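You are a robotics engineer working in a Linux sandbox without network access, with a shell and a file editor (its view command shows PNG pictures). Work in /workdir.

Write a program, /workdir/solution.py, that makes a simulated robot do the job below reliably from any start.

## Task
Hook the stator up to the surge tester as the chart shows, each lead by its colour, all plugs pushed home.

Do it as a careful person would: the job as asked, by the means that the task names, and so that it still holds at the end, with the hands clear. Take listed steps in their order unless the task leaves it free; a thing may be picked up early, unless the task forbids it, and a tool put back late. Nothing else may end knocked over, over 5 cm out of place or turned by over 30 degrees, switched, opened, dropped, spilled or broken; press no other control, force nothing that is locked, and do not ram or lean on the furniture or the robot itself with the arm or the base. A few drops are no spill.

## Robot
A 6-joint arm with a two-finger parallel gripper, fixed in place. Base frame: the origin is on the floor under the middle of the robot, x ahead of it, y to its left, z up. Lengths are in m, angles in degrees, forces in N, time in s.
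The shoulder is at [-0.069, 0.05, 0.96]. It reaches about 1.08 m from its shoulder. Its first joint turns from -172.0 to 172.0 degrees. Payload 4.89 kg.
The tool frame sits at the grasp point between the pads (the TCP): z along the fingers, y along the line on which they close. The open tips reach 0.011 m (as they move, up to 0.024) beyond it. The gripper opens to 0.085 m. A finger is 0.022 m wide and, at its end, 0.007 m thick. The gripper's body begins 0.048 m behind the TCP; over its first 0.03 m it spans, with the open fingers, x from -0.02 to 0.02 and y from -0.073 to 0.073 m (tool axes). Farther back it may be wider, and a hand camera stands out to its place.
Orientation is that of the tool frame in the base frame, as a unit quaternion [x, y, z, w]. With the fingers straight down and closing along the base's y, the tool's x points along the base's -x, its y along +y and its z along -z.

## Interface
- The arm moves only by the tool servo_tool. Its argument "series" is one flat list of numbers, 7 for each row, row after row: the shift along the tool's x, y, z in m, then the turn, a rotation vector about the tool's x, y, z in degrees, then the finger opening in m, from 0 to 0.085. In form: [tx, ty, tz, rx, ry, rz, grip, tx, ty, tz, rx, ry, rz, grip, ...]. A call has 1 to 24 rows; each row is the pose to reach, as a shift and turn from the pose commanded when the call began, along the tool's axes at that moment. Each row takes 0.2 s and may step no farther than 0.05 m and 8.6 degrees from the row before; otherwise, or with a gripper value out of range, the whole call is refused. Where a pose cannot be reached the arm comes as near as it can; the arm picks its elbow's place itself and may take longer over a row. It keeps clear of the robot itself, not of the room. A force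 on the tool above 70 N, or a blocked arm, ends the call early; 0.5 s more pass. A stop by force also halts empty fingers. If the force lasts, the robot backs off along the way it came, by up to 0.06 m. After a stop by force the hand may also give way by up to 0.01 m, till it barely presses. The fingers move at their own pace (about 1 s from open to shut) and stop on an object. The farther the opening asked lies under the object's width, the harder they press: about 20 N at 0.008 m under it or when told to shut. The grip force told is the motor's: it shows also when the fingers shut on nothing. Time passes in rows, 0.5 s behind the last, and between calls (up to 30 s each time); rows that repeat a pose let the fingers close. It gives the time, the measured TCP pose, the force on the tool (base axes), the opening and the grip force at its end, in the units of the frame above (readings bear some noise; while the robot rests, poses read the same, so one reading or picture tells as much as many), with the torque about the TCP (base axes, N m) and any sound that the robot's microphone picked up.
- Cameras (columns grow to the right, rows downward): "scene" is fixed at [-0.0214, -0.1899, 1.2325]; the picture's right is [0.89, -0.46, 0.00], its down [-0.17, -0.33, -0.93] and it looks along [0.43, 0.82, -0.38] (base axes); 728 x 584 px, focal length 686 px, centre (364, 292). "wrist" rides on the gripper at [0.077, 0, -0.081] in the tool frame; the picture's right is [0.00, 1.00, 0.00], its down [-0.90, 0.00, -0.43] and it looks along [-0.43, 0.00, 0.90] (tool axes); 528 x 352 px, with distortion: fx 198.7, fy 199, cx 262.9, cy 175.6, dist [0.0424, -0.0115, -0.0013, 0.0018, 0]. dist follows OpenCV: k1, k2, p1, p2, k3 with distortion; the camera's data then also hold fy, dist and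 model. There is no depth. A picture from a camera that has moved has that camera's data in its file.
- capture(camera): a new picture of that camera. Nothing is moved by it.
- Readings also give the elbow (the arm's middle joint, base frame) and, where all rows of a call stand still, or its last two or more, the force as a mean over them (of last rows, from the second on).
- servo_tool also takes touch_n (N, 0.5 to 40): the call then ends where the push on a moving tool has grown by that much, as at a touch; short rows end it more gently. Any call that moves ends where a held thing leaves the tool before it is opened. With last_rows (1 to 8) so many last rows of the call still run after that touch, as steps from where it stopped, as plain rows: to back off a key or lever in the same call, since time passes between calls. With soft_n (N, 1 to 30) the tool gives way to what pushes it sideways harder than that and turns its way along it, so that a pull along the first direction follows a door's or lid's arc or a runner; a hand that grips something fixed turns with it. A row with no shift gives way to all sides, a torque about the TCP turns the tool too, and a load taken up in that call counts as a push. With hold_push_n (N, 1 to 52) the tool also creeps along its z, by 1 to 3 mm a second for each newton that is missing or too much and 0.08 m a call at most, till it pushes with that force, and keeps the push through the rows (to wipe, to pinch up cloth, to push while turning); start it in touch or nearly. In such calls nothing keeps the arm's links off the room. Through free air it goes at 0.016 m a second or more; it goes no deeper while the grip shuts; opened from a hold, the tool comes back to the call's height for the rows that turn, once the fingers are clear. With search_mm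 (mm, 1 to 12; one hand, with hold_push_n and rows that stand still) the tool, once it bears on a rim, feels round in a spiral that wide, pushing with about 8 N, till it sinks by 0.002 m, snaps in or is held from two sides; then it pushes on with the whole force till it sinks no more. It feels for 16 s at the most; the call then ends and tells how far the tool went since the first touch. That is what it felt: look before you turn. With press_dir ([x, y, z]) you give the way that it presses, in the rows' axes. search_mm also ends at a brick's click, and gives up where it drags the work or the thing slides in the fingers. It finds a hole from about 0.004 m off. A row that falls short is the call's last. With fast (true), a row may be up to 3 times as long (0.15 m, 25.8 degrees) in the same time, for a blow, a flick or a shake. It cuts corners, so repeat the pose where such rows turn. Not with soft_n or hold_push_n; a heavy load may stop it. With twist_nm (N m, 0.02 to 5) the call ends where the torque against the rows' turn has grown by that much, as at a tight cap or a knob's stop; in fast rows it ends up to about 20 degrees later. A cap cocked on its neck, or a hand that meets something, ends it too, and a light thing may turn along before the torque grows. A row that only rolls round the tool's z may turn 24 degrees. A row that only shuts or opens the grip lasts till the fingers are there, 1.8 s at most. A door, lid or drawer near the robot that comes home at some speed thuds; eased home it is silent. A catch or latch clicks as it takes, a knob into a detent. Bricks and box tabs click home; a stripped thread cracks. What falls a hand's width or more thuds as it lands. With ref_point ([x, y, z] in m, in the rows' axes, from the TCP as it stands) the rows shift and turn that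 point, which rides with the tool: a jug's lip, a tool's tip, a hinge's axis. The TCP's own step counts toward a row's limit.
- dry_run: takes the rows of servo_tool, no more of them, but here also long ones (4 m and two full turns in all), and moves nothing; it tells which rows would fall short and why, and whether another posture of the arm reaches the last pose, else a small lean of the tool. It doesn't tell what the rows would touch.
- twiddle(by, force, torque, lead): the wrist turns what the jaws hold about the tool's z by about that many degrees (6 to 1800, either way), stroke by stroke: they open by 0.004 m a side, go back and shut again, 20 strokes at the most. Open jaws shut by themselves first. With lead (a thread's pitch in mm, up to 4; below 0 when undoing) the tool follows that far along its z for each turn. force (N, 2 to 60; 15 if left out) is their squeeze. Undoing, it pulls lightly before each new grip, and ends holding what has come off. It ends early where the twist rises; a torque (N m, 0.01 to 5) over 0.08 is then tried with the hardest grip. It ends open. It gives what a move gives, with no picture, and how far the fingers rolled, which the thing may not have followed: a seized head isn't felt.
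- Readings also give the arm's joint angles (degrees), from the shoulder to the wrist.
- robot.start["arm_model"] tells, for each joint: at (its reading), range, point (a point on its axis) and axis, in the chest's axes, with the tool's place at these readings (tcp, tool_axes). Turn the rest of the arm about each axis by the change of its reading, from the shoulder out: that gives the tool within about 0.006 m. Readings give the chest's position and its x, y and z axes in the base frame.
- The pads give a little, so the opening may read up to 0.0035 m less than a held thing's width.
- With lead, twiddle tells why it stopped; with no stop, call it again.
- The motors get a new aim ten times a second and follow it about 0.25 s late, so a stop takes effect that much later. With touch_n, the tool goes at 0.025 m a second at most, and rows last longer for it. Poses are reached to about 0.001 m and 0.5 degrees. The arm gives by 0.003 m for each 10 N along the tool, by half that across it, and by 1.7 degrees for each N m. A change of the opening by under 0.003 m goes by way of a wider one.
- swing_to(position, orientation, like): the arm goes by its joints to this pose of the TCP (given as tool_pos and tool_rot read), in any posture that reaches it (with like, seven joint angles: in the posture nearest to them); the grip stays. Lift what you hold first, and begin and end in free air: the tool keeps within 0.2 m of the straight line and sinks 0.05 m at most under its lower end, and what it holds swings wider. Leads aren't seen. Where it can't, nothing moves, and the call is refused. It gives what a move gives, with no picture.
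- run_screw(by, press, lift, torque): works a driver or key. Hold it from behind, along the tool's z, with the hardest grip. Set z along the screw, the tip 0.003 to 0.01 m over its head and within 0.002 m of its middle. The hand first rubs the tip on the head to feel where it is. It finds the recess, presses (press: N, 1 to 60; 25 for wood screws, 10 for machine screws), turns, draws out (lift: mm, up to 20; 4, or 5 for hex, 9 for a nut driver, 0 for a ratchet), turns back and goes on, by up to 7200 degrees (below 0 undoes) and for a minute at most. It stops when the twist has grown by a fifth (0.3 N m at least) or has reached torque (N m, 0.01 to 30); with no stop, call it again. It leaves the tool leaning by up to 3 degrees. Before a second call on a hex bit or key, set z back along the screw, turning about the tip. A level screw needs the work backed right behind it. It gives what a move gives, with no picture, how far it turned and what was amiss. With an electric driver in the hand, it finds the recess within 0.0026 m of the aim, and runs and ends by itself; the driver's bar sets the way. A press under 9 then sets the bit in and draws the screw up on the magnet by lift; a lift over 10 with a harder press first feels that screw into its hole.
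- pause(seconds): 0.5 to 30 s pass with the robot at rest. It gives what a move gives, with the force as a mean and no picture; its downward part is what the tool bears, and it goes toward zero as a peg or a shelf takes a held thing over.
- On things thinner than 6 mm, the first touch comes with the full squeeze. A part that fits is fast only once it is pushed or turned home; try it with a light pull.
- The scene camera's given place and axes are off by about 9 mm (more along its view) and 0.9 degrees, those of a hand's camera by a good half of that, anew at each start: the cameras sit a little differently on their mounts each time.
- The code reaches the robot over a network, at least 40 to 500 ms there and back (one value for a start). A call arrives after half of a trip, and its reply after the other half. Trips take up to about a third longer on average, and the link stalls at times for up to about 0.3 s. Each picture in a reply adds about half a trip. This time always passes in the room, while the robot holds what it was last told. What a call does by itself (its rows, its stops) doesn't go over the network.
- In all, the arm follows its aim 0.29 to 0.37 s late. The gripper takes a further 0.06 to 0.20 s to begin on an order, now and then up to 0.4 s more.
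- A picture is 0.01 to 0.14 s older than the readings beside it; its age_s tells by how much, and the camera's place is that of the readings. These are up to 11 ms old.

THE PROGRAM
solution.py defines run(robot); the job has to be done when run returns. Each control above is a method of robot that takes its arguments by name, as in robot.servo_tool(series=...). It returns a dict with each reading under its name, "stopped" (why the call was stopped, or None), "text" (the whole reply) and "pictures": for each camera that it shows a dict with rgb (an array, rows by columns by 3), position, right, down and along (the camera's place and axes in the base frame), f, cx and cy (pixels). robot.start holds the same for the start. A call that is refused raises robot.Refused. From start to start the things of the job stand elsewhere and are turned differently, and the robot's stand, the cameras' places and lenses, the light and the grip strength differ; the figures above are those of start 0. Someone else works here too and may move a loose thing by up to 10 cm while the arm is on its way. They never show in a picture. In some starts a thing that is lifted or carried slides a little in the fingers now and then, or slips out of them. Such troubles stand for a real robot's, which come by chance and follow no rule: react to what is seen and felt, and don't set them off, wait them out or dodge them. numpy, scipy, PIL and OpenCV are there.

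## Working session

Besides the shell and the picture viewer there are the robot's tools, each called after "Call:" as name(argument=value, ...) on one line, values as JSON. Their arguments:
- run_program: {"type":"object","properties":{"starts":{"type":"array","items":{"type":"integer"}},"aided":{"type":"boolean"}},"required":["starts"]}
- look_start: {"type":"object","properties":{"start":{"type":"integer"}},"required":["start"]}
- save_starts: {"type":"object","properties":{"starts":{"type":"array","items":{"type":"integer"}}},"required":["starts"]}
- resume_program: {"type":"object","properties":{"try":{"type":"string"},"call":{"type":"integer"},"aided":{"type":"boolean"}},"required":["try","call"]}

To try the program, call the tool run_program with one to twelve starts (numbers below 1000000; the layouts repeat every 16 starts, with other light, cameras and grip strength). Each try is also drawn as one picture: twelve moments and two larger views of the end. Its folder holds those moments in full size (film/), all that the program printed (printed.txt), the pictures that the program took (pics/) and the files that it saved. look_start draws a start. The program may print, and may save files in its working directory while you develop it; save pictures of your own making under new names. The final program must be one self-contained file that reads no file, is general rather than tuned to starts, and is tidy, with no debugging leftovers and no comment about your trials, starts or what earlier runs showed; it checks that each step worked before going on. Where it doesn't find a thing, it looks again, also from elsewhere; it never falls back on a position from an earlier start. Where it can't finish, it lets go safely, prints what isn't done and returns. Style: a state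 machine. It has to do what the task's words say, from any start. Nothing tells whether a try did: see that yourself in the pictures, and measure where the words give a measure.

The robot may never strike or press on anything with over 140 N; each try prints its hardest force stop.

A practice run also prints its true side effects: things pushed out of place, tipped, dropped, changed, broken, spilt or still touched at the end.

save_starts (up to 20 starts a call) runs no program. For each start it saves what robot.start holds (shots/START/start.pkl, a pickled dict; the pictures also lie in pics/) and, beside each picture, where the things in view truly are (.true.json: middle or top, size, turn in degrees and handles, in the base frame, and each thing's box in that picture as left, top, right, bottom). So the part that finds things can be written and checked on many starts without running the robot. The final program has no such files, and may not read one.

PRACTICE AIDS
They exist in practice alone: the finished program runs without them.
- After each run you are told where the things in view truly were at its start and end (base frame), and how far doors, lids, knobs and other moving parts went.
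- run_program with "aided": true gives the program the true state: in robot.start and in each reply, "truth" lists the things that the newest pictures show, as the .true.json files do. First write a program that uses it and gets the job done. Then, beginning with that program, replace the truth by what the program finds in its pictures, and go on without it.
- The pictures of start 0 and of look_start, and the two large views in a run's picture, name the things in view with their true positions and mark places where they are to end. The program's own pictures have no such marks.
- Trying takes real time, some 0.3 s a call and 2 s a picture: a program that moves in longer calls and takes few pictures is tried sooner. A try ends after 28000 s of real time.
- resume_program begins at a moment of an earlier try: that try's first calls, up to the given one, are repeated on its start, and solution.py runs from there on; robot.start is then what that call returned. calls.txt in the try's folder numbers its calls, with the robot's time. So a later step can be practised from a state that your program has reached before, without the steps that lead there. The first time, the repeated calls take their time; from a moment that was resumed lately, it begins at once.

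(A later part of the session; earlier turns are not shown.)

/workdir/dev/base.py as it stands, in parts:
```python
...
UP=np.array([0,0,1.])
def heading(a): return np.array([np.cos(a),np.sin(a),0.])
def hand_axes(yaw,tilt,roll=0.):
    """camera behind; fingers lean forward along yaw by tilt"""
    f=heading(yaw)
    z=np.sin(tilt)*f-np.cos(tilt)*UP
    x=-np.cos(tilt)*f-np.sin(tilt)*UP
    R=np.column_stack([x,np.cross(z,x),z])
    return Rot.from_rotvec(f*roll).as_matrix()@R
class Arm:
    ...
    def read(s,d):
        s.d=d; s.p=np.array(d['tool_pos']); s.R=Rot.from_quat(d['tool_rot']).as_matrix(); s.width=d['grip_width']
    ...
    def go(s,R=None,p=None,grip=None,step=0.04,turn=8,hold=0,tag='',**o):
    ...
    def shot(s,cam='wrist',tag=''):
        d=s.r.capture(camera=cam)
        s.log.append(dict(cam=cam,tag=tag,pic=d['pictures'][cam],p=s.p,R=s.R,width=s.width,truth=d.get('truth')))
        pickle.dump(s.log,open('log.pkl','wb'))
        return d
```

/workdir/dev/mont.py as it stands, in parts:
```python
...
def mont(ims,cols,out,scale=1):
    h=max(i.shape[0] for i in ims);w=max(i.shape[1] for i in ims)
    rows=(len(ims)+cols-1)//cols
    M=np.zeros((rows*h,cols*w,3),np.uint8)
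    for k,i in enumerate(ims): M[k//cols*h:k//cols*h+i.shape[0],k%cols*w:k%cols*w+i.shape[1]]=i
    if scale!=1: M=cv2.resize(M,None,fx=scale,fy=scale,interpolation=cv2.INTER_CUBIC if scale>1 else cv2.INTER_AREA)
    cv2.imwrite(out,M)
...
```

View /workdir/tmp/m.png

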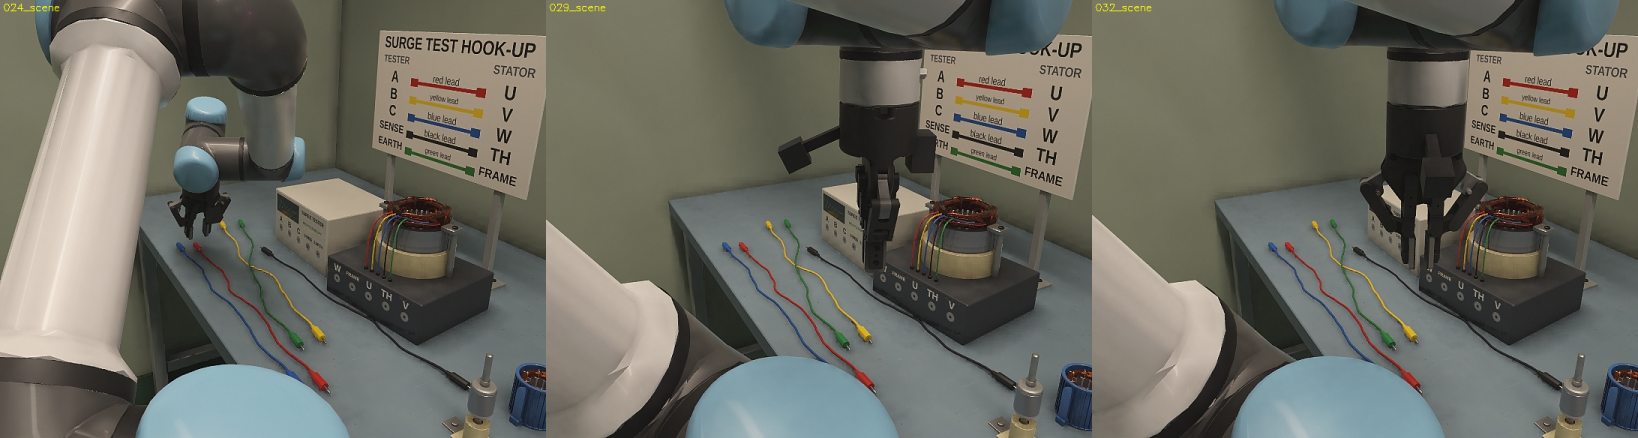

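View /workdir/tmp/z.png

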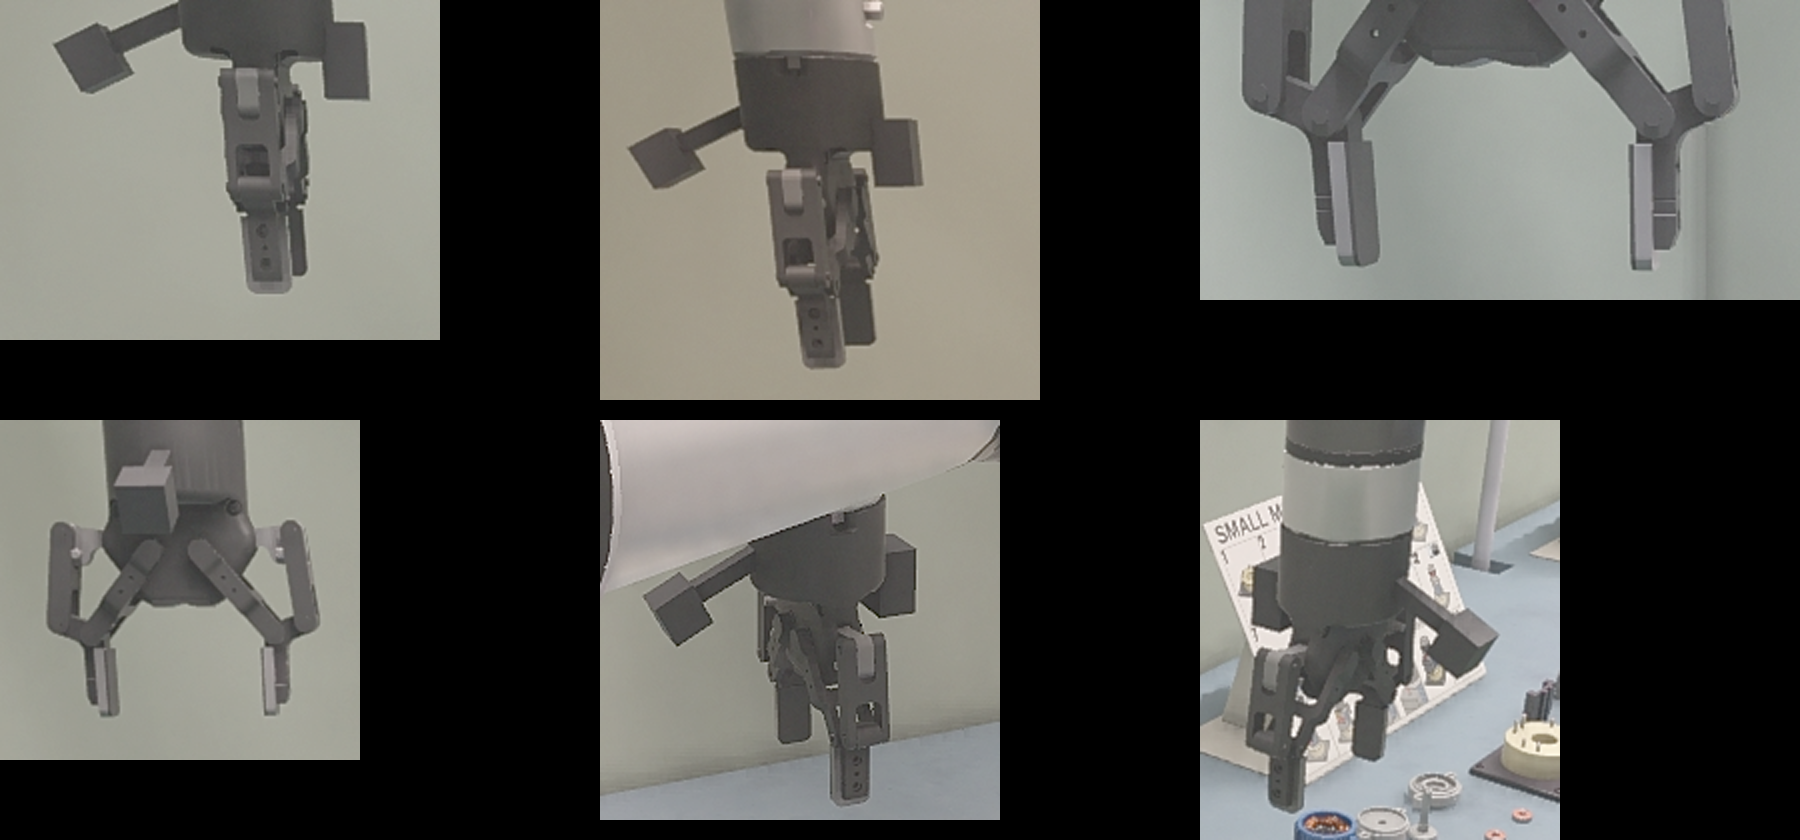

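```bash
cd /workdir; cat > dev/ba0.py <<'E'
import pickle,numpy as np,cv2
from scipy.spatial.transform import Rotation as Rot
from scipy.optimize import least_squares
L=[l for l in pickle.load(open('runs/003_start0/log.pkl','rb')) if l['cam']=='wrist']
def camRT(pic):
    R=np.column_stack([pic['right'],pic['down'],pic['along']]); U,_,V=np.linalg.svd(R); return U@V,np.array(pic['position'])
def proj(pic,P,c=np.zeros(6),fs=1):
    R,t=camRT(pic); t=t+R@c[:3]; R=R@Rot.from_rotvec(c[3:]).as_matrix()
    Q=(P-t)@R; x=Q[...,0]/Q[...,2];y=Q[...,1]/Q[...,2]; k1,k2,p1,p2,_=pic['dist']; r=x*x+y*y; s=1+k1*r+k2*r*r
    return np.stack([fs*pic['f']*(x*s+2*p1*x*y+p2*(r+2*x*x))+pic['cx'],fs*pic['fy']*(y*s+p1*(r+2*y*y)+2*p2*x*y)+pic['cy']],-1)
for l in L:
    R,t=camRT(l['pic']); print(np.round(l['R'].T@(t-l['p'])*1000,2), np.round(Rot.from_matrix(l['R'].T@R).as_rotvec(degrees=True),2), l['pic']['age_s'])
obs=[(6,0,[4,3,2,1,0],[(141,219),(200,219),(259,219),(317,219),(375,219)]),(1,0,[3,2,1],[(215,210),(258,210),(301,210)]),
(2,1,[3,2,1,0],[(218,215),(258,213),(299,210),(343,206)]),(3,1,[4,3,2,0],[(86,222),(116,220),(148,217),(214,212)]),(4,1,[2,1,0],[(49,105),(122,130),(179,151)]),(3,0,[4,1,0],[(298,221),(395,222),(428,222)]),(5,0,[4,3,2],[(350,184),(396,166),(458,143)])]
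def socks(b,i):
    x,y,z,yaw,pitch=b; u=np.array([np.sin(yaw),-np.cos(yaw),0]); return np.array([x,y,z])+np.outer((np.array(i)-2)*pitch,u)
def res(v):
    return np.concatenate([(proj(L[k]['pic'],socks(v[b*5:b*5+5],i),v[10:16])-uv).ravel() for k,b,i,uv in obs]+[v[10:13]/0.005*.5,v[13:]/0.01*.5])
v=least_squares(res,np.r_[.52,.68,.78,0,.04,.5,.42,.78,0,.04,np.zeros(6)]).x
print(np.round(v,4),np.std(res(v)))
# refine with ring template
def rect(k,b,v,r=0.0002,W=0.125,H0=0.05,H1=0.1):
    x,y,z,yaw,pitch=v[b*5:b*5+5]; u=np.array([np.sin(yaw),-np.cos(yaw),0])
    a,h=np.meshgrid(np.arange(-W,W,r),np.arange(H1,-H0,-r))
    P=np.array([x,y,z])+a[...,None]*u+h[...,None]*np.array([0,0,1.])
    uv=proj(L[k]['pic'],P,v[10:16]).astype(np.float32)
    return cv2.remap(L[k]['pic']['rgb'],uv[...,0],uv[...,1],cv2.INTER_CUBIC)
ims=[rect(k,b,v,0.0004)[...,::-1] for k,b in [(1,0),(6,0),(2,1),(4,1)]]
cv2.imwrite('tmp/m.png',np.vstack([np.hstack(ims[:2]),np.hstack(ims[2:])]))
E
python3 dev/ba0.py
```

```text
[ 77.8   0.4 -81.1] [-20.01 -19.99  88.41] 0.029
[ 77.83   0.39 -81.89] [-19.92 -19.92  88.36] 0.025
[ 77.52   0.77 -81.86] [-19.89 -19.97  88.46] 0.022
[ 78.28   1.07 -82.13] [-19.99 -19.98  88.45] 0.028
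[ 77.53   1.06 -81.76] [-20.02 -20.01  88.42] 0.031
[ 77.66  -0.34 -81.81] [-20.01 -19.91  88.36] 0.036
[ 77.69   0.55 -81.93] [-19.99 -20.01  88.34] 0.032
[ 76.4    0.93 -81.2 ] [-20.05 -20.01  88.41] 0.018
[ 76.27   0.9  -81.45] [-19.99 -19.94  88.41] 0.045
[ 78.04  -0.12 -81.45] [-19.98 -19.92  88.41] 0.034
[ 77.15   1.09 -81.48] [-20.03 -20.01  88.44] 0.03
[ 4.762e-01  6.781e-01  7.741e-01 -6.400e-03  4.030e-02  4.620e-01
  4.169e-01  7.759e-01  1.336e-01  3.960e-02 -5.000e-04 -4.100e-03
 -2.000e-03 -5.600e-03  9.800e-03 -0.000e+00] 0.46339335212209026
```

View /workdir/tmp/m.png

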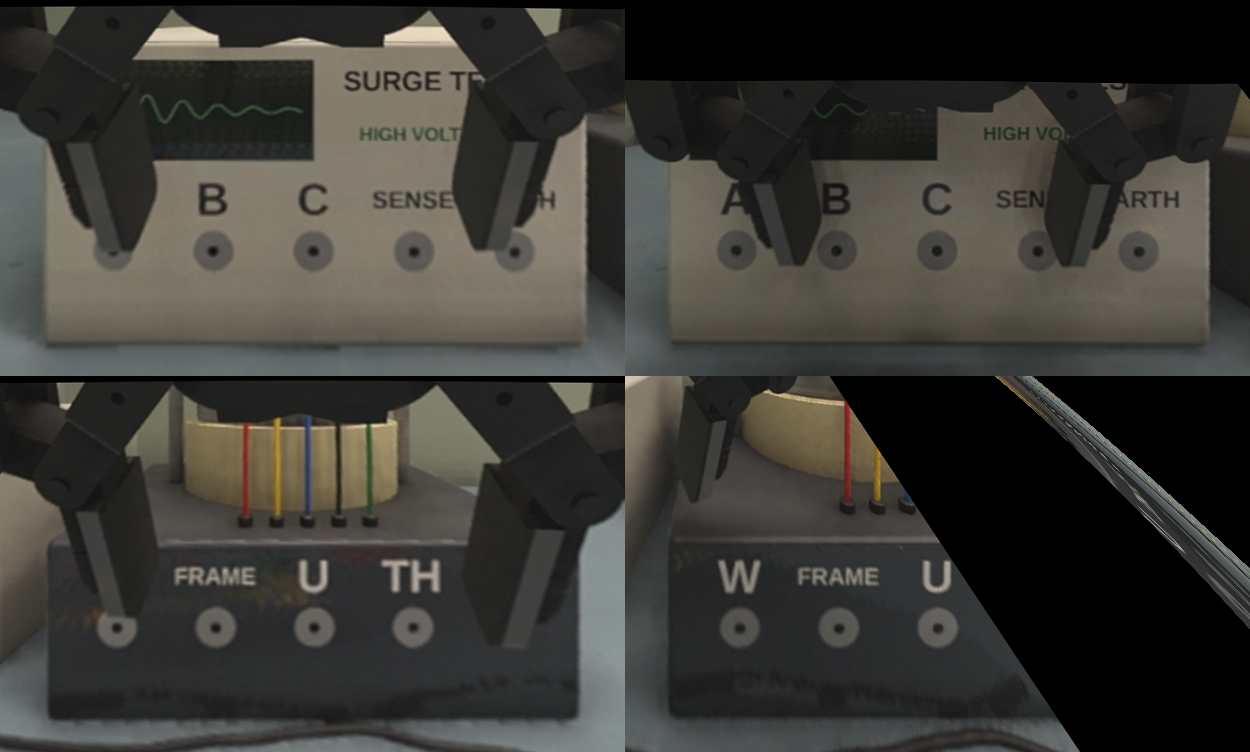

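```bash
cd /workdir; sed -i "s/width=s.width,truth/width=s.width,cp=s.cp,cR=s.cR,q=s.d['joint angles'],truth/" dev/base.py; cat > dev/e2.py <<'E'
def run(robot):
    a=Arm(robot); D=np.radians
    a.go(hand_axes(0,D(0)),[0.35,0.55,1.0],grip=0.085,hold=2)
    rng=np.random.default_rng(0)
    for k in range(20):
        y=0.68 if k<10 else 0.42
        yaw=rng.uniform(-25,25); t=rng.uniform(12,40); roll=rng.uniform(-15,15); dist=rng.uniform(0.14,0.24)
        R=hand_axes(D(yaw),D(t),D(roll))
        look=R@np.array([-0.43,0,0.9])-0.12*R@np.array([-0.9,0,-0.43])
        cam=np.array([0.47,y,0.776])-look*dist
        p=cam-R@np.array([0.077,0,-0.081]); p[2]=max(p[2],0.80)
        a.go(R,p,hold=1 if k%2 else 0); p1=a.p; a.shot()
        if k<6:
            a.read(robot.pause(seconds=0.5)); p2=a.p; a.shot(); a.read(robot.pause(seconds=2)); print('   settle',(p2-p1)*1000,(a.p-p1)*1000, (a.log[-1]['pic']['position']-a.log[-2]['pic']['position'])*1000)
E
cat dev/base.py dev/e2.py > solution.py
```

```text
(no output)
```

Call:
run_program(starts=[0])

```text
start 0: the program ran to its end; ended at 66 s after 59 calls; force stops 0; side effects: none; picture: runs/004_start0/film.png
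truly, at the start (base frame, m): red test lead middle [0.297, 0.558, 0.743]; red test plug middle [0.296, 0.816, 0.746], turned 3.0 degrees; red test plug middle [0.298, 0.3, 0.746], turned 7.0 degrees; yellow test lead middle [0.374, 0.655, 0.743]; yellow test plug middle [0.395, 0.909, 0.746], turned -7.0 degrees; yellow test plug middle [0.358, 0.4, 0.746], turned 170.0 degrees; blue test lead middle [0.266, 0.575, 0.743]; blue test plug middle [0.262, 0.833, 0.746], turned 3.0 degrees; blue test plug middle [0.269, 0.317, 0.746], turned 172.0 degrees; black test lead middle [0.449, 0.467, 0.743]; black test plug middle [0.423, 0.723, 0.746], turned 8.0 degrees; black test plug middle [0.474, 0.21, 0.746], turned 172.0 degrees; green test lead middle [0.366, 0.652, 0.744]; green test plug middle [0.439, 0.898, 0.746], turned 167.0 degrees; green test plug middle [0.318, 0.401, 0.746], turned -3.0 degrees
truly, at the end (base frame, m): red test lead middle [0.297, 0.558, 0.743]; red test plug middle [0.296, 0.816, 0.746], turned 3.0 degrees; red test plug middle [0.298, 0.3, 0.746], turned 7.0 degrees; yellow test lead middle [0.374, 0.655, 0.743]; yellow test plug middle [0.395, 0.909, 0.746], turned -7.0 degrees; yellow test plug middle [0.358, 0.4, 0.746], turned 170.0 degrees; blue test lead middle [0.266, 0.575, 0.743]; blue test plug middle [0.262, 0.833, 0.746], turned 3.0 degrees; black test lead middle [0.449, 0.467, 0.743]; black test plug middle [0.423, 0.723, 0.746], turned 8.0 degrees; black test plug middle [0.474, 0.21, 0.746], turned 177.0 degrees; green test lead middle [0.366, 0.652, 0.744]; green test plug middle [0.439, 0.898, 0.746], turned 167.0 degrees; green test plug middle [0.318, 0.401, 0.746], turned -3.0 degrees; stator contact block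 middle [0.56, 0.43, 0.831], turned -82.0 degrees; small rotor middle [0.41, 0.125, 0.807], turned -90.0 degrees
2 grip_force=0.0 joint angles=[60.0, 48.6, 0.0, 71.0, 127.6, 121.3, 76.4]
 t 46.7 p [0.4353 0.6609 0.8542] err [ 1.  -1.2 -0.9] [ 0.02 -0.    0.09] force=[0.7, -0.3, -0.2] wrist_torque=[-0.01, 0.0, 0.01] grip_width=0.0852 grip_force=0.0 joint angles=[57.9, 42.6, 0.0, 93.3, 166.8, 114.7, 56.0]
 t 49.2 p [0.4587 0.4131 0.8609] err [-1.  -2.  -1.3] [ 0.13 -0.07  0.  ] force=[0.6, 0.5, -0.5] wrist_torque=[-0.01, 0.03, 0.02] grip_width=0.0852 grip_force=0.0 joint angles=[36.4, 20.2, 0.0, 121.1, 160.7, 98.9, 31.7]
 t 51.0 p [0.4137 0.4373 0.8716] err [-0.3 -1.8  0.3] [-0.2  -0.06  0.08] force=[1.0, -0.5, -0.4] wrist_torque=[0.0, -0.04, -0.01] grip_width=0.0852 grip_force=0.1 joint angles=[51.4, 24.2, 0.0, 118.8, 159.4, 124.6, 48.8]
 t 52.7 p [0.4429 0.4171 0.8502] err [-1.  -0.8 -0.1] [-0.13 -0.06  0.06] force=[-0.1, -0.5, 0.0] wrist_torque=[-0.01, 0.04, -0.01] grip_width=0.0852 grip_force=0.0 joint angles=[45.7, 26.2, 0.0, 122.6, 171.8, 118.9, 63.1]
 t 55.2 p [0.4765 0.4285 0.8473] err [-1.6 -0.7  0.5] [ 0.14 -0.21 -0.24] force=[-6.8, -2.2, 1.4] wrist_torque=[0.04, -0.3, -0.31] grip_width=0.0852 grip_force=0.2 joint angles=[36.4, 24.3, 0.0, 112.6, 148.7, 98.7, 16.5]
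 t 57.0 p [0.4632 0.4288 0.839 ] err [ 0.  -0.5 -0.6] [ 0.26  0.07 -0.18] force=[-0.5, -0.2, 0.3] wrist_torque=[0.01, -0.01, 0.0] grip_width=0.0852 grip_force=0.1 joint angles=[45.4, 29.2, 0.0, 117.4, 166.4, 119.6, 40.4]
 t 58.9 p [0.4527 0.4438 0.8804] err [ 0.5 -0.4  0.4] [ 0.08 -0.09  0.09] force=[-0.7, -0.2, 0.5] wrist_torque=[0.02, 0.0, -0.02] grip_width=0.0852 grip_force=0.2 joint angles=[44.0, 24.3, 0.0, 104.7, 132.0, 111.1, 46.3]
 t 60.4 p [0.403  0.4505 0.8962] err [-0.1 -0.9 -0.9] [-0.06 -0.09  0.05] force=[-0.2, 0.9, 0.1] wrist_torque=[-0.03, 0.01, 0.01] grip_width=0.0852 grip_force=0.1 joint angles=[51.8, 21.1, 0.0, 112.4, 141.9, 121.1, 56.9]
 t 62.3 p [0.4344 0.4152 0.9118] err [-0.5  0.3 -0.1] [ 0.14 -0.03 -0.02] force=[0.2, 0.0, 0.3] wrist_torque=[0.02, 0.02, -0.02] grip_width=0.0852 grip_force=0.1 joint angles=[37.4, 13.1, 0.0, 116.9, 143.5, 97.5, 43.8]
 t 64.2 p [0.4257 0.4226 0.8596] err [-0.6  0.3 -0.1] [-0.02 -0.06 -0.06] force=[-0.3, 0.5, -0.6] wrist_torque=[0.02, 0.01, 0.03] grip_width=0.0852 grip_force=0.0 joint angles=[47.4, 25.2, 0.0, 125.5, 177.7, 118.9, 43.3]
 t 66.1 p [0.4245 0.396  0.8581] err [ 0.6  0.7 -0.2] [0.2  0.   0.19] force=[0.4, -0.5, -0.4] wrist_torque=[0.0, 0.01, 0.02] grip_width=0.0852 grip_force=0.1 joint angles=[37.7, 24.8, 0.0, 137.2, 202.7, 100.5, 32.5]
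```

```bash
cd /workdir; cut -c1-90 runs/004_start0/printed.txt
```

```text
 t 2.3 p [0.3511 0.5498 1.0006] err [ 1.1 -0.2  0.6] [0. 0. 0.] force=[-0.3, 0.3, 0.1] mea
 t 4.5 p [0.4698 0.6973 0.8349] err [-10.    1.5  -0.5] [-0.83 -0.26 -1.97] force=[-20.5, 
   settle [-0.1  0.   0. ] [0. 0. 0.] [-0.1 -0.1 -0.1]
 t 10.7 p [0.407  0.6564 0.8771] err [ 0.4  0.1 -0.3] [-0.02  0.13 -0.  ] force=[0.2, 0.6,
   settle [0.  0.2 0. ] [0.  0.2 0. ] [0.1 0.1 0. ]
 t 16.4 p [0.4634 0.6696 0.8348] err [ 0.4 -0.1 -1.3] [-0.04  0.18  0.01] force=[0.7, -0.1
   settle [-0.2 -0.1  0.2] [-0.2 -0.1  0.2] [-0.1 -0.1  0.2]
 t 22.7 p [0.4759 0.6742 0.8465] err [-6.5 -0.6 -2. ] [-0.32  1.09 -1.28] force=[-16.0, -5
   settle [-0.1  0.   0. ] [-0.1  0.1  0. ] [0. 0. 0.]
 t 28.6 p [0.4415 0.6818 0.8662] err [-0.9  0.9  0.1] [ 0.28  0.12 -0.09] force=[-0.5, 0.2
   settle [ 0.   0.  -0.1] [ 0.1 -0.1 -0.1] [ 0.1  0.  -0.1]
 t 35.2 p [0.4481 0.679  0.8876] err [ 0.2  0.3 -0.6] [ 0.07  0.09 -0.19] force=[-0.1, 0.4
   settle [0.1 0.  0. ] [0.1 0.  0. ] [0. 0. 0.]
 t 41.2 p [0.4174 0.6392 0.906 ] err [-0.4 -0.8  0.2] [-0.17 -0.3   0.35] force=[0.1, -0.5
 t 42.9 p [0.445  0.6654 0.8607] err [ 1.4 -1.6 -1.8] [-0.05  0.06 -0.03] force=[0.5, -0.6
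 t 44.8 p [0.446  0.686  0.8559] err [ 0.1 -0.8 -1. ] [-0.12 -0.01 -0.14] force=[-0.3, 0.4
 t 46.7 p [0.4353 0.6609 0.8542] err [ 1.  -1.2 -0.9] [ 0.02 -0.    0.09] force=[0.7, -0.3
 t 49.2 p [0.4587 0.4131 0.8609] err [-1.  -2.  -1.3] [ 0.13 -0.07  0.  ] force=[0.6, 0.5,
 t 51.0 p [0.4137 0.4373 0.8716] err [-0.3 -1.8  0.3] [-0.2  -0.06  0.08] force=[1.0, -0.5
 t 52.7 p [0.4429 0.4171 0.8502] err [-1.  -0.8 -0.1] [-0.13 -0.06  0.06] force=[-0.1, -0.
 t 55.2 p [0.4765 0.4285 0.8473] err [-1.6 -0.7  0.5] [ 0.14 -0.21 -0.24] force=[-6.8, -2.
 t 57.0 p [0.4632 0.4288 0.839 ] err [ 0.  -0.5 -0.6] [ 0.26  0.07 -0.18] force=[-0.5, -0.
 t 58.9 p [0.4527 0.4438 0.8804] err [ 0.5 -0.4  0.4] [ 0.08 -0.09  0.09] force=[-0.7, -0.
 t 60.4 p [0.403  0.4505 0.8962] err [-0.1 -0.9 -0.9] [-0.06 -0.09  0.05] force=[-0.2, 0.9
 t 62.3 p [0.4344 0.4152 0.9118] err [-0.5  0.3 -0.1] [ 0.14 -0.03 -0.02] force=[0.2, 0.0,
 t 64.2 p [0.4257 0.4226 0.8596] err [-0.6  0.3 -0.1] [-0.02 -0.06 -0.06] force=[-0.3, 0.5
 t 66.1 p [0.4245 0.396  0.8581] err [ 0.6  0.7 -0.2] [0.2  0.   0.19] force=[0.4, -0.5, -
```

```bash
cd /workdir; cat > dev/ba1.py <<'E'
import pickle,numpy as np,cv2
from scipy.spatial.transform import Rotation as Rot
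from scipy.optimize import least_squares
L=[l for l in pickle.load(open('runs/004_start0/log.pkl','rb')) if l['cam']=='wrist']
L=L[2:6]+L[8:]; L=[l for i,l in enumerate(L)]
def camRT(pic):
    R=np.column_stack([pic['right'],pic['down'],pic['along']]); U,_,V=np.linalg.svd(R); return U@V,np.array(pic['position'])
Mt=np.mean([l['R'].T@(camRT(l['pic'])[1]-l['p']) for l in L],0); MR=Rot.from_matrix([l['R'].T@camRT(l['pic'])[0] for l in L]).mean().as_matrix()
print(Mt)
for l in L:
    R,t=camRT(l['pic']); print('cam-cmd',np.round((t-l['cp']-l['cR']@Mt)*1000,1),'tool-cmd',np.round((l['p']-l['cp'])*1000,1),'cam-tool',np.round((t-l['p']-l['R']@Mt)*1000,1),np.round(Rot.from_matrix(R@(l['R']@MR).T).as_rotvec(degrees=True),2),np.round(Rot.from_matrix(R@(l['cR']@MR).T).as_rotvec(degrees=True),2))
def pose(l,mode):
    if mode=='cam': return camRT(l['pic'])
    if mode=='tool': return camRT(l['pic'])[0],l['p']+l['R']@Mt
    if mode=='cmd': return l['cR']@MR,l['cp']+l['cR']@Mt
def proj(l,P,c,mode='cam',fs=1):
    pic=l['pic'];R,t=pose(l,mode); t=t+R@c[:3]; R=R@Rot.from_rotvec(c[3:6]).as_matrix()
    Q=(P-t)@R; x=Q[...,0]/Q[...,2];y=Q[...,1]/Q[...,2]; k1,k2,p1,p2,_=pic['dist']; r=x*x+y*y; s=1+k1*r+k2*r*r
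    return np.stack([fs*pic['f']*(x*s+2*p1*x*y+p2*(r+2*x*x))+pic['cx'],fs*pic['fy']*(y*s+p1*(r+2*y*y)+2*p2*x*y)+pic['cy']],-1)
def socks(b,i):
    x,y,z,yaw,pitch=b; u=np.array([np.sin(yaw),-np.cos(yaw),0]); return np.array([x,y,z])+np.outer((np.array(i)-2)*pitch,u)
v0=np.r_[.4762,.678,.774,-.0064,.04,.462,.4169,.776,.1336,.04,-.0005,-.004,-.002,-.0056,.0098,0]
r=0.0004; g=np.arange(-28,29)*r; rr=np.hypot(*np.meshgrid(g,g))
obs=[]
for k,l in enumerate(L):
  for b in range(2):
    T=(rr<0.008)*1.0 if b else 1.0-(rr<0.008)*0.5
    T[rr<0.0022]=0.1; T=cv2.GaussianBlur(T.astype(np.float32),(0,0),1.5)
    yaw=v0[b*5+3]; u=np.array([np.sin(yaw),-np.cos(yaw),0])
    for i in range(5):
        S=socks(v0[b*5:b*5+5],[i])[0]
        gg=np.arange(-45,46)*r; a,h=np.meshgrid(gg,gg)
        P=S+a[...,None]*u+h[...,None]*np.array([0,0,1.]); uv=proj(l,P,v0[10:]).astype(np.float32)
        if uv.min()<0 or uv[...,0].max()>527 or uv[...,1].max()>351 or np.linalg.norm(S-camRT(l['pic'])[1])>0.3: continue
        im=cv2.remap(l['pic']['rgb'].astype(np.float32).mean(2),uv[...,0],uv[...,1],cv2.INTER_CUBIC)
        m=cv2.matchTemplate(im,T,cv2.TM_CCOEFF_NORMED); _,mx,_,(x,y)=cv2.minMaxLoc(m)
        if mx<0.9 or min(x,y)==0 or max(x,y)==34: continue
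        dx=.5*(m[y,x-1]-m[y,x+1])/(m[y,x-1]-2*mx+m[y,x+1]);dy=.5*(m[y-1,x]-m[y+1,x])/(m[y-1,x]-2*mx+m[y+1,x])
        Q=S+(x+dx-17)*r*u+np.array([0,0,(y+dy-17)*r]); obs.append((k,b,i,proj(l,Q,v0[10:])))
print(len(obs))
for mode in ['cam','tool','cmd']:
  for freef in (0,1):
    def res(v): return np.concatenate([(proj(L[k],socks(v[b*5:b*5+5],[i])[0],v[10:16],mode,1+v[16]*freef)-uv) for k,b,i,uv in obs]+[v[10:13]/0.005*.2,v[13:]/0.01*.2])
    v=least_squares(res,np.r_[v0,0],loss='soft_l1',f_scale=0.5).x
    print(mode,np.round(v,4).tolist(),np.std(res(v)))
    if mode=='cam' and not freef:
        e=res(v)[:-7].reshape(-1,2)
        for k in range(len(L)):
            ee=e[[o[0]==k for o in obs]]
            if len(ee): print('  ',k,len(ee),ee.mean(0).round(2),ee.std(0).round(2))
E
python3 dev/ba1.py
```

```text
[ 0.0778329   0.00049315 -0.08195066]
cam-cmd [0.6 0.6 0.4] tool-cmd [ 0.4  0.1 -0.3] cam-tool [0.1 0.5 0.4] [-0.    0.11  0.03] [-0.02  0.24  0.03]
cam-cmd [0.7 0.7 0.4] tool-cmd [ 0.4  0.3 -0.3] cam-tool [0.2 0.3 0.1] [ 0.11 -0.01  0.06] [-0.04  0.25  0.02]
cam-cmd [ 0.4 -0.3 -1.3] tool-cmd [ 0.4 -0.1 -1.3] cam-tool [-0.1 -0.2 -0.3] [ 0.1  -0.11  0.03] [0.06 0.07 0.04]
cam-cmd [ 0.3 -0.4 -1.1] tool-cmd [ 0.2 -0.2 -1.1] cam-tool [0.  0.2 0. ] [-0.08 -0.   -0.1 ] [0.07 0.02 0.09]
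cam-cmd [-0.9  1.1  0.2] tool-cmd [-0.9  0.9  0.1] cam-tool [-0.   0.3  0. ] [ 0.05 -0.05  0.04] [ 0.33  0.07 -0.05]
cam-cmd [-0.8  1.1  0.1] tool-cmd [-0.9  0.9 -0. ] cam-tool [0.1 0.3 0. ] [ 0.03 -0.04  0.04] [ 0.31  0.07 -0.05]
cam-cmd [ 0.1  0.2 -0.8] tool-cmd [ 0.2  0.3 -0.6] cam-tool [-0.2 -0.4 -0.4] [-0.    0.04 -0.01] [ 0.06  0.12 -0.2 ]
cam-cmd [ 0.1  0.2 -0.8] tool-cmd [ 0.3  0.3 -0.6] cam-tool [-0.3 -0.4 -0.4] [-0.01  0.02  0.02] [ 0.05  0.1  -0.17]
cam-cmd [-0.5 -0.7 -0.6] tool-cmd [-0.4 -0.8  0.2] cam-tool [ 0.   0.6 -0.3] [-0.1   0.07 -0.14] [-0.27 -0.23  0.21]
cam-cmd [ 1.5 -1.4 -1.4] tool-cmd [ 1.4 -1.6 -1.8] cam-tool [0.  0.1 0.2] [0.03 0.01 0.03] [-0.02  0.07  0.01]
cam-cmd [-0.1 -0.9 -0.7] tool-cmd [ 0.1 -0.8 -1. ] cam-tool [-0.3 -0.4  0.3] [0.13 0.04 0.08] [ 0.01  0.04 -0.06]
cam-cmd [ 1.  -1.6 -0.8] tool-cmd [ 1.  -1.2 -0.9] cam-tool [-0.  -0.1  0.2] [-0.02  0.05 -0.06] [0.   0.05 0.04]
cam-cmd [-1.2 -2.  -1.5] tool-cmd [-1.  -2.  -1.3] cam-tool [-0.2  0.1 -0. ] [-0.15 -0.05 -0.03] [-0.02 -0.12 -0.03]
cam-cmd [-0.7 -2.   0.2] tool-cmd [-0.3 -1.8  0.3] cam-tool [-0.3 -0.2  0.1] [-0.04 -0.02  0.01] [-0.24 -0.08  0.09]
cam-cmd [-1.4 -1.1 -0.2] tool-cmd [-1.  -0.8 -0.1] cam-tool [-0.3 -0.3  0.2] [ 0.05 -0.01  0.06] [-0.08 -0.08  0.12]
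cam-cmd [-2.   0.1 -0.2] tool-cmd [-1.6 -0.7  0.5] cam-tool [-0.   0.6 -0.3] [ 0.05  0.06 -0.1 ] [ 0.19 -0.15 -0.34]
cam-cmd [-0.4 -0.1 -0.4] tool-cmd [ 0.  -0.5 -0.6] cam-tool [-0.4  0.2  0.1] [-0.02 -0.07 -0.  ] [ 0.24  0.   -0.18]
cam-cmd [ 0.5 -0.6 -0.2] tool-cmd [ 0.5 -0.4  0.4] cam-tool [ 0.1  0.  -0.5] [-0.03  0.03 -0.06] [ 0.06 -0.06  0.03]
cam-cmd [-0.2 -1.3 -0.5] tool-cmd [-0.1 -0.9 -0.9] cam-tool [-0.  -0.3  0.6] [0.03 0.01 0.11] [-0.03 -0.08  0.17]
cam-cmd [-0.6  0.3 -0.5] tool-cmd [-0.5  0.3 -0.1] cam-tool [-0.1  0.1 -0.4] [-0.07  0.07  0.03] [0.07 0.04 0.01]
cam-cmd [-0.6  0.4 -0. ] tool-cmd [-0.6  0.3 -0.1] cam-tool [ 0.  -0.   0.2] [-0.01  0.01 -0.  ] [-0.03 -0.06 -0.07]
cam-cmd [ 0.4  0.2 -0.3] tool-cmd [ 0.6  0.7 -0.2] cam-tool [-0.3 -0.1 -0. ] [-0.06 -0.09  0.02] [ 0.14 -0.09  0.21]
56
cam [0.5176, 0.6858, 0.7631, 0.0033, 0.0489, 0.4646, 0.4167, 0.78, 0.1414, 0.0401, -0.0016, 0.0007, -0.0057, -0.004, 0.0166, -0.0044, 0.0] 0.10955905262216005
   2 2 [-0.03 -0.  ] [0.02 0.02]
   3 2 [0.03 0.  ] [0.02 0.02]
   8 1 [-0.01 -0.01] [0. 0.]
   10 1 [-0.1  -0.16] [0. 0.]
   12 5 [ 0.   -0.02] [0.08 0.02]
   13 5 [0.19 0.01] [0.05 0.02]
   14 5 [-0.18  0.  ] [0.1  0.03]
   15 5 [-0.15 -0.07] [0.14 0.04]
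   16 5 [-0.02  0.09] [0.19 0.06]
   17 5 [0.   0.02] [0.09 0.02]
   18 5 [ 0.07 -0.01] [0.06 0.03]
   19 5 [-0.03  0.04] [0.03 0.03]
   20 5 [0.12 0.05] [0.06 0.04]
   21 5 [ 0.06 -0.06] [0.05 0.03]
cam [0.5166, 0.6857, 0.7636, 0.0031, 0.0487, 0.4646, 0.4167, 0.78, 0.1414, 0.0401, -0.0017, 0.0006, -0.0049, -0.0046, 0.017, -0.0044, -0.005] 0.1045177897353504
tool [18487.4089, 2695.0982, -9796.8882, 0.0029, 5285.8304, 0.4659, 0.4163, 0.7804, 0.1414, 0.04, -0.0014, 0.0013, -0.0046, -0.0064, 0.0144, -0.0045, 0.0] 0.1577728197086122
tool [118547.1719, 17279.864, -62822.5768, 0.0029, 33905.1347, 0.4659, 0.4163, 0.7804, 0.1414, 0.04, -0.0015, 0.0013, -0.0045, -0.0064, 0.0144, -0.0045, -0.0003] 0.15775093753981279
cmd [0.5223, 0.6863, 0.762, 0.0104, 0.0501, 0.4675, 0.4162, 0.7786, 0.1517, 0.0405, -0.0035, -0.0006, -0.0052, -0.0124, 0.0244, -0.0081, 0.0] 0.8242458666561124
cmd [0.448, 0.6749, 0.8007, 0.0106, 0.029, 0.4675, 0.4162, 0.7786, 0.1518, 0.0405, -0.0035, -0.0006, -0.0056, -0.0121, 0.0241, -0.0081, 0.0024] 0.823034720103262
```

```bash
cd /workdir; sed -i 's/^v0=.*/v0=np.r_[.479,.678,.78,0,.04,.4646,.4167,.78,.1414,.04,-.0016,.0007,-.0057,-.004,.0166,-.0044]/; s/if mx<0.9 /if mx<0.8 /; s/for mode in .*/for mode in ["cam"]:/' dev/ba1.py; python3 dev/ba1.py | tail -n +24
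```

```text
73
cam [0.486, 0.6812, 0.7799, 0.0011, 0.0399, 0.4646, 0.4167, 0.78, 0.1411, 0.04, -0.0015, 0.0008, -0.0056, -0.0032, 0.0162, -0.0043, 0.0] 0.10707144678266317
   0 5 [-0.03 -0.01] [0.05 0.05]
   1 5 [-0.03 -0.03] [0.04 0.05]
   2 5 [-0.01  0.02] [0.05 0.03]
   3 5 [ 0.05 -0.  ] [0.05 0.04]
   7 1 [ 0.24 -0.31] [0. 0.]
   8 1 [-0.1   0.06] [0. 0.]
   10 1 [-0.19 -0.1 ] [0. 0.]
   12 5 [ 0.01 -0.03] [0.08 0.02]
   13 5 [0.19 0.04] [0.05 0.01]
   14 5 [-0.21 -0.01] [0.1  0.05]
   15 5 [-0.13 -0.08] [0.14 0.04]
   16 5 [-0.03  0.06] [0.18 0.07]
   17 5 [0.01 0.02] [0.08 0.02]
   18 5 [0.08 0.02] [0.05 0.03]
   19 5 [-0.02  0.06] [0.03 0.04]
   20 5 [0.12 0.07] [0.06 0.05]
   21 5 [ 0.07 -0.05] [0.06 0.03]
cam [0.486, 0.6812, 0.7798, 0.0012, 0.0399, 0.4646, 0.4167, 0.78, 0.1411, 0.04, -0.0015, 0.0008, -0.0054, -0.0034, 0.0163, -0.0043, -0.0013] 0.10660750924358953
```

```bash
cd /workdir; cat > dev/cam.py <<'E'
import numpy as np,cv2
from scipy.spatial.transform import Rotation as Rot
C0=np.array([-0.0015,0.0008,-0.0056,-0.0032,0.0162,-0.0043])
def camRT(pic):
    R=np.column_stack([pic['right'],pic['down'],pic['along']]); U,_,V=np.linalg.svd(R); return U@V,np.array(pic['position'])
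def proj(pic,P,c=C0):
    R,t=camRT(pic); t=t+R@c[:3]; R=R@Rot.from_rotvec(c[3:6]).as_matrix()
    Q=(P-t)@R; x=Q[...,0]/Q[...,2];y=Q[...,1]/Q[...,2]; k1,k2,p1,p2,_=pic['dist']; r=x*x+y*y; s=1+k1*r+k2*r*r
    return np.stack([pic['f']*(x*s+2*p1*x*y+p2*(r+2*x*x))+pic['cx'],pic['fy']*(y*s+p1*(r+2*y*y)+2*p2*x*y)+pic['cy']],-1)
E
python3 -c "
import sys; sys.path.insert(0,'dev')
from cam import *; from mont import mont; import pickle
L=[l for l in pickle.load(open('runs/003_start0/log.pkl','rb')) if l['cam']=='wrist']
ims=[]
for k,(x,y) in [(2,(0.358,0.4)),(3,(0.318,0.401)),(6,(0.423,0.723)),(7,(0.296,0.816)),(7,(0.262,0.833)),(8,(0.296,0.816))]:
    a,b=np.meshgrid(np.arange(-50,50,.2)/1000,np.arange(-20,20,.2)/1000)
    P=np.stack([x+b,y+a,0*a+0.7465],-1); uv=proj(L[k]['pic'],P).astype(np.float32)
    im=cv2.remap(L[k]['pic']['rgb'][...,::-1],uv[...,0],uv[...,1],cv2.INTER_CUBIC)
    for i in range(0,500,50): cv2.line(im,(i,0),(i,15),(255,255,255),1)
    cv2.drawMarker(im,(250,100),(255,255,255),0,8)
    ims.append(im)
mont(ims,3,'tmp/m.png')
"
```

```text
(no output)
```

View /workdir/tmp/m.png

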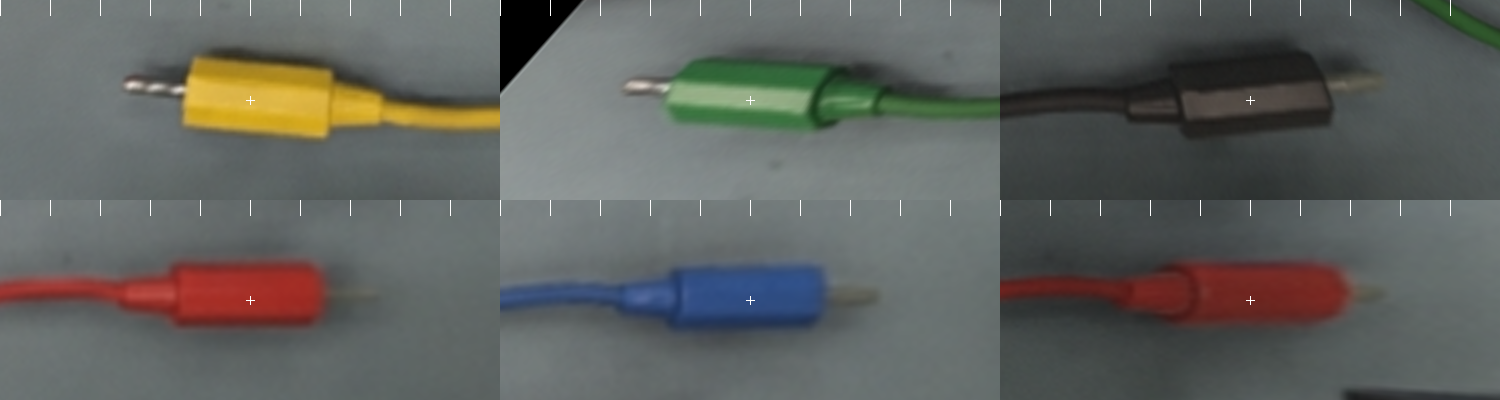

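```bash
cd /workdir; cat > dev/e3.py <<'E'
def run(robot):
    a=Arm(robot); D=np.radians
    a.go(hand_axes(0,D(0)),[0.35,0.55,1.0],grip=0.03)
    T=D(20)
    yaw=D(97); c=np.array([0.423,0.722,0.7465]); f=heading(yaw)
    R=hand_axes(yaw,T); p=c-0.009*f+0.021*UP
    a.go(R,p+0.06*UP); a.shot(tag='above')
    a.go(R,p+0.012*UP); a.shot(tag='near')
    a.go(R,p-0.008*UP,step=0.002,touch_n=3,tag='touch')
    a.go(R,a.p+0.0015*UP,hold=1,tag='back')
    a.go(grip=0.0,tag='close'); a.go(hold=2); a.shot(tag='held')
    pg=a.p.copy(); loc=R.T@(c-pg); print('local',loc)
    a.go(p=a.cp+0.06*UP); a.shot(tag='lifted'); a.shot('scene')
    S=np.array([0.487,0.6408,0.78]); f=heading(0.001); R=hand_axes(0.001,T)
    home=S-0.014*f-R@loc
    a.go(R,home-0.05*f+0.02*UP); a.shot(tag='front');
    a.go(R,home-0.018*f,hold=1); a.shot(tag='pre'); a.shot('scene')
    for k in range(12):
        a.go(R,home+(-0.016+0.002*k)*f,hold=2,tag='in%d'%k)
        if k in(3,8,11): a.shot()
    a.go(R,home-0.004*f,hold=2,tag='pull')
    a.go(R,home,hold=2,tag='again')
    a.go(grip=0.024,tag='open'); a.shot()
    a.go(p=a.cp+0.04*UP-0.01*f); a.shot(); a.go(p=a.cp+0.08*UP-0.1*f,grip=0.085); a.shot(); a.shot('scene')
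E
cat dev/base.py dev/e3.py > solution.py
```

```text
(no output)
```

Call:
run_program(starts=[0], aided=true)

```text
start 0: the program ran to its end; ended at 48 s after 42 calls; force stops 2, the hardest at 70 N; side effects: none; picture: runs/005_start0/film.png
truly, at the start (base frame, m): red test lead middle [0.297, 0.558, 0.743]; red test plug middle [0.296, 0.816, 0.746], turned 3.0 degrees; red test plug middle [0.298, 0.3, 0.746], turned 7.0 degrees; yellow test lead middle [0.374, 0.655, 0.743]; yellow test plug middle [0.395, 0.909, 0.746], turned -7.0 degrees; yellow test plug middle [0.358, 0.4, 0.746], turned 170.0 degrees; blue test lead middle [0.266, 0.575, 0.743]; blue test plug middle [0.262, 0.833, 0.746], turned 3.0 degrees; blue test plug middle [0.269, 0.317, 0.746], turned 172.0 degrees; black test lead middle [0.449, 0.467, 0.743]; black test plug middle [0.423, 0.723, 0.746], turned 8.0 degrees; black test plug middle [0.474, 0.21, 0.746], turned 172.0 degrees; green test lead middle [0.366, 0.652, 0.744]; green test plug middle [0.439, 0.898, 0.746], turned 167.0 degrees; green test plug middle [0.318, 0.401, 0.746], turned -3.0 degrees
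truly, at the end (base frame, m): red test lead middle [0.297, 0.558, 0.743]; red test plug middle [0.296, 0.816, 0.746], turned 3.0 degrees; red test plug middle [0.298, 0.3, 0.746], turned 7.0 degrees; yellow test lead middle [0.374, 0.655, 0.743]; yellow test plug middle [0.395, 0.909, 0.746], turned -7.0 degrees; yellow test plug middle [0.358, 0.4, 0.746], turned 170.0 degrees; blue test lead middle [0.266, 0.575, 0.743]; blue test plug middle [0.262, 0.833, 0.746], turned 3.0 degrees; blue test plug middle [0.269, 0.317, 0.746], turned 172.0 degrees; black test lead middle [0.449, 0.467, 0.743]; black test plug middle [0.423, 0.723, 0.746], turned 8.0 degrees; black test plug middle [0.474, 0.21, 0.746], turned 172.0 degrees; green test lead middle [0.366, 0.652, 0.744]; green test plug middle [0.439, 0.898, 0.746], turned 167.0 degrees; green test plug middle [0.318, 0.401, 0.746], turned -3.0 degrees; surge tester middle [0.567, 0.678, 0.803], turned -90.0 degrees
-0.1  0. ] [-0.13  1.24  0.04] force=[-15.6, -3.8, 1.3] mean force=[-15.32, -4.03, 1.36] wrist_torque=[-0.06, 0.26, -0.08] grip_width=0.0 grip_force=10.3 joint angles=[52.7, 40.8, 0.0, 81.8, 134.3, 104.9, 51.1] stops so far=2, the hardest at 70 N
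in9 t 36.3 p [0.4592 0.6425 0.8615] err [-5.8 -0.1  0.1] [-0.13  1.36  0.04] force=[-20.8, -5.5, 4.0] mean force=[-20.95, -5.34, 3.74] wrist_torque=[-0.12, 0.36, -0.1] grip_width=0.0 grip_force=10.1 joint angles=[52.6, 40.9, 0.0, 81.6, 134.0, 104.7, 51.0] stops so far=2, the hardest at 70 N
in10 t 37.7 p [0.4621 0.6429 0.8614] err [-4.9  0.3  0. ] [-0.15  1.36  0.15] force=[-19.7, -4.8, 3.5] mean force=[-19.89, -4.38, 3.18] wrist_torque=[-0.08, 0.32, -0.1] grip_width=0.0 grip_force=9.6 joint angles=[52.5, 41.1, 0.0, 81.4, 134.0, 104.8, 50.8] stops so far=2, the hardest at 70 N
in11 t 39.1 p [0.4644 0.6427 0.8616] err [-4.6  0.1  0.2] [-0.04  1.36  0.17] force=[-19.4, -2.9, 2.1] mean force=[-20.93, -3.48, 3.09] wrist_torque=[-0.05, 0.32, -0.04] grip_width=0.0 grip_force=10.0 joint angles=[52.3, 41.1, 0.0, 81.2, 134.0, 104.6, 50.6] stops so far=2, the hardest at 70 N
pull t 40.9 p [0.4613 0.642  0.8615] err [ 2.3 -0.6  0.1] [0.09 0.42 0.08] force=[0.2, -0.8, 0.0] mean force=[-0.04, 0.01, -0.49] wrist_torque=[-0.02, 0.0, -0.02] grip_width=0.0 grip_force=16.4 joint angles=[52.7, 40.8, 0.0, 82.2, 135.3, 105.3, 51.0] stops so far=2, the hardest at 70 N
again t 42.3 p [0.464  0.6423 0.8612] err [ 1.  -0.3 -0.2] [0.09 0.66 0.08] force=[-2.7, -0.9, 0.0] mean force=[-2.1, -0.2, -0.08] wrist_torque=[-0.02, 0.04, 0.0] grip_width=0.0 grip_force=10.1 joint angles=[52.5, 41.0, 0.0, 81.8, 135.0, 105.2, 50.8] stops so far=2, the hardest at 70 N
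open t 43.7 p [0.4641 0.6424 0.8611] err [ 1.1 -0.2 -0.3] [-0.02  0.77  0.06] force=[-3.3, -1.4, -0.3] mean force=[-4.22, -1.86, -0.06] wrist_torque=[-0.05, 0.07, 0.01] grip_width=0.0241 grip_force=0.0 joint angles=[52.5, 41.1, 0.0, 81.6, 134.7, 105.1, 50.7] stops so far=2, the hardest at 70 N
 t 45.1 p [0.4557 0.6433 0.9005] err [ 2.7  0.7 -0.9] [0.09 0.55 0.08] force=[-1.2, 0.4, -0.5] wrist_torque=[-0.01, 0.01, 0.01] grip_width=0.0241 grip_force=0.0 joint angles=[53.1, 37.9, 0.0, 80.7, 130.7, 105.4, 51.4] stops so far=2, the hardest at 70 N
 t 47.0 p [0.3559 0.642  0.9837] err [ 2.9 -0.5  2.3] [0.34 0.42 0.  ] force=[0.1, 0.0, -0.9] wrist_torque=[-0.02, 0.0, 0.02] grip_width=0.0852 grip_force=0.1 joint angles=[60.0, 27.9, 0.0, 83.3, 121.6, 106.7, 58.4] stops so far=2, the hardest at 70 N
```

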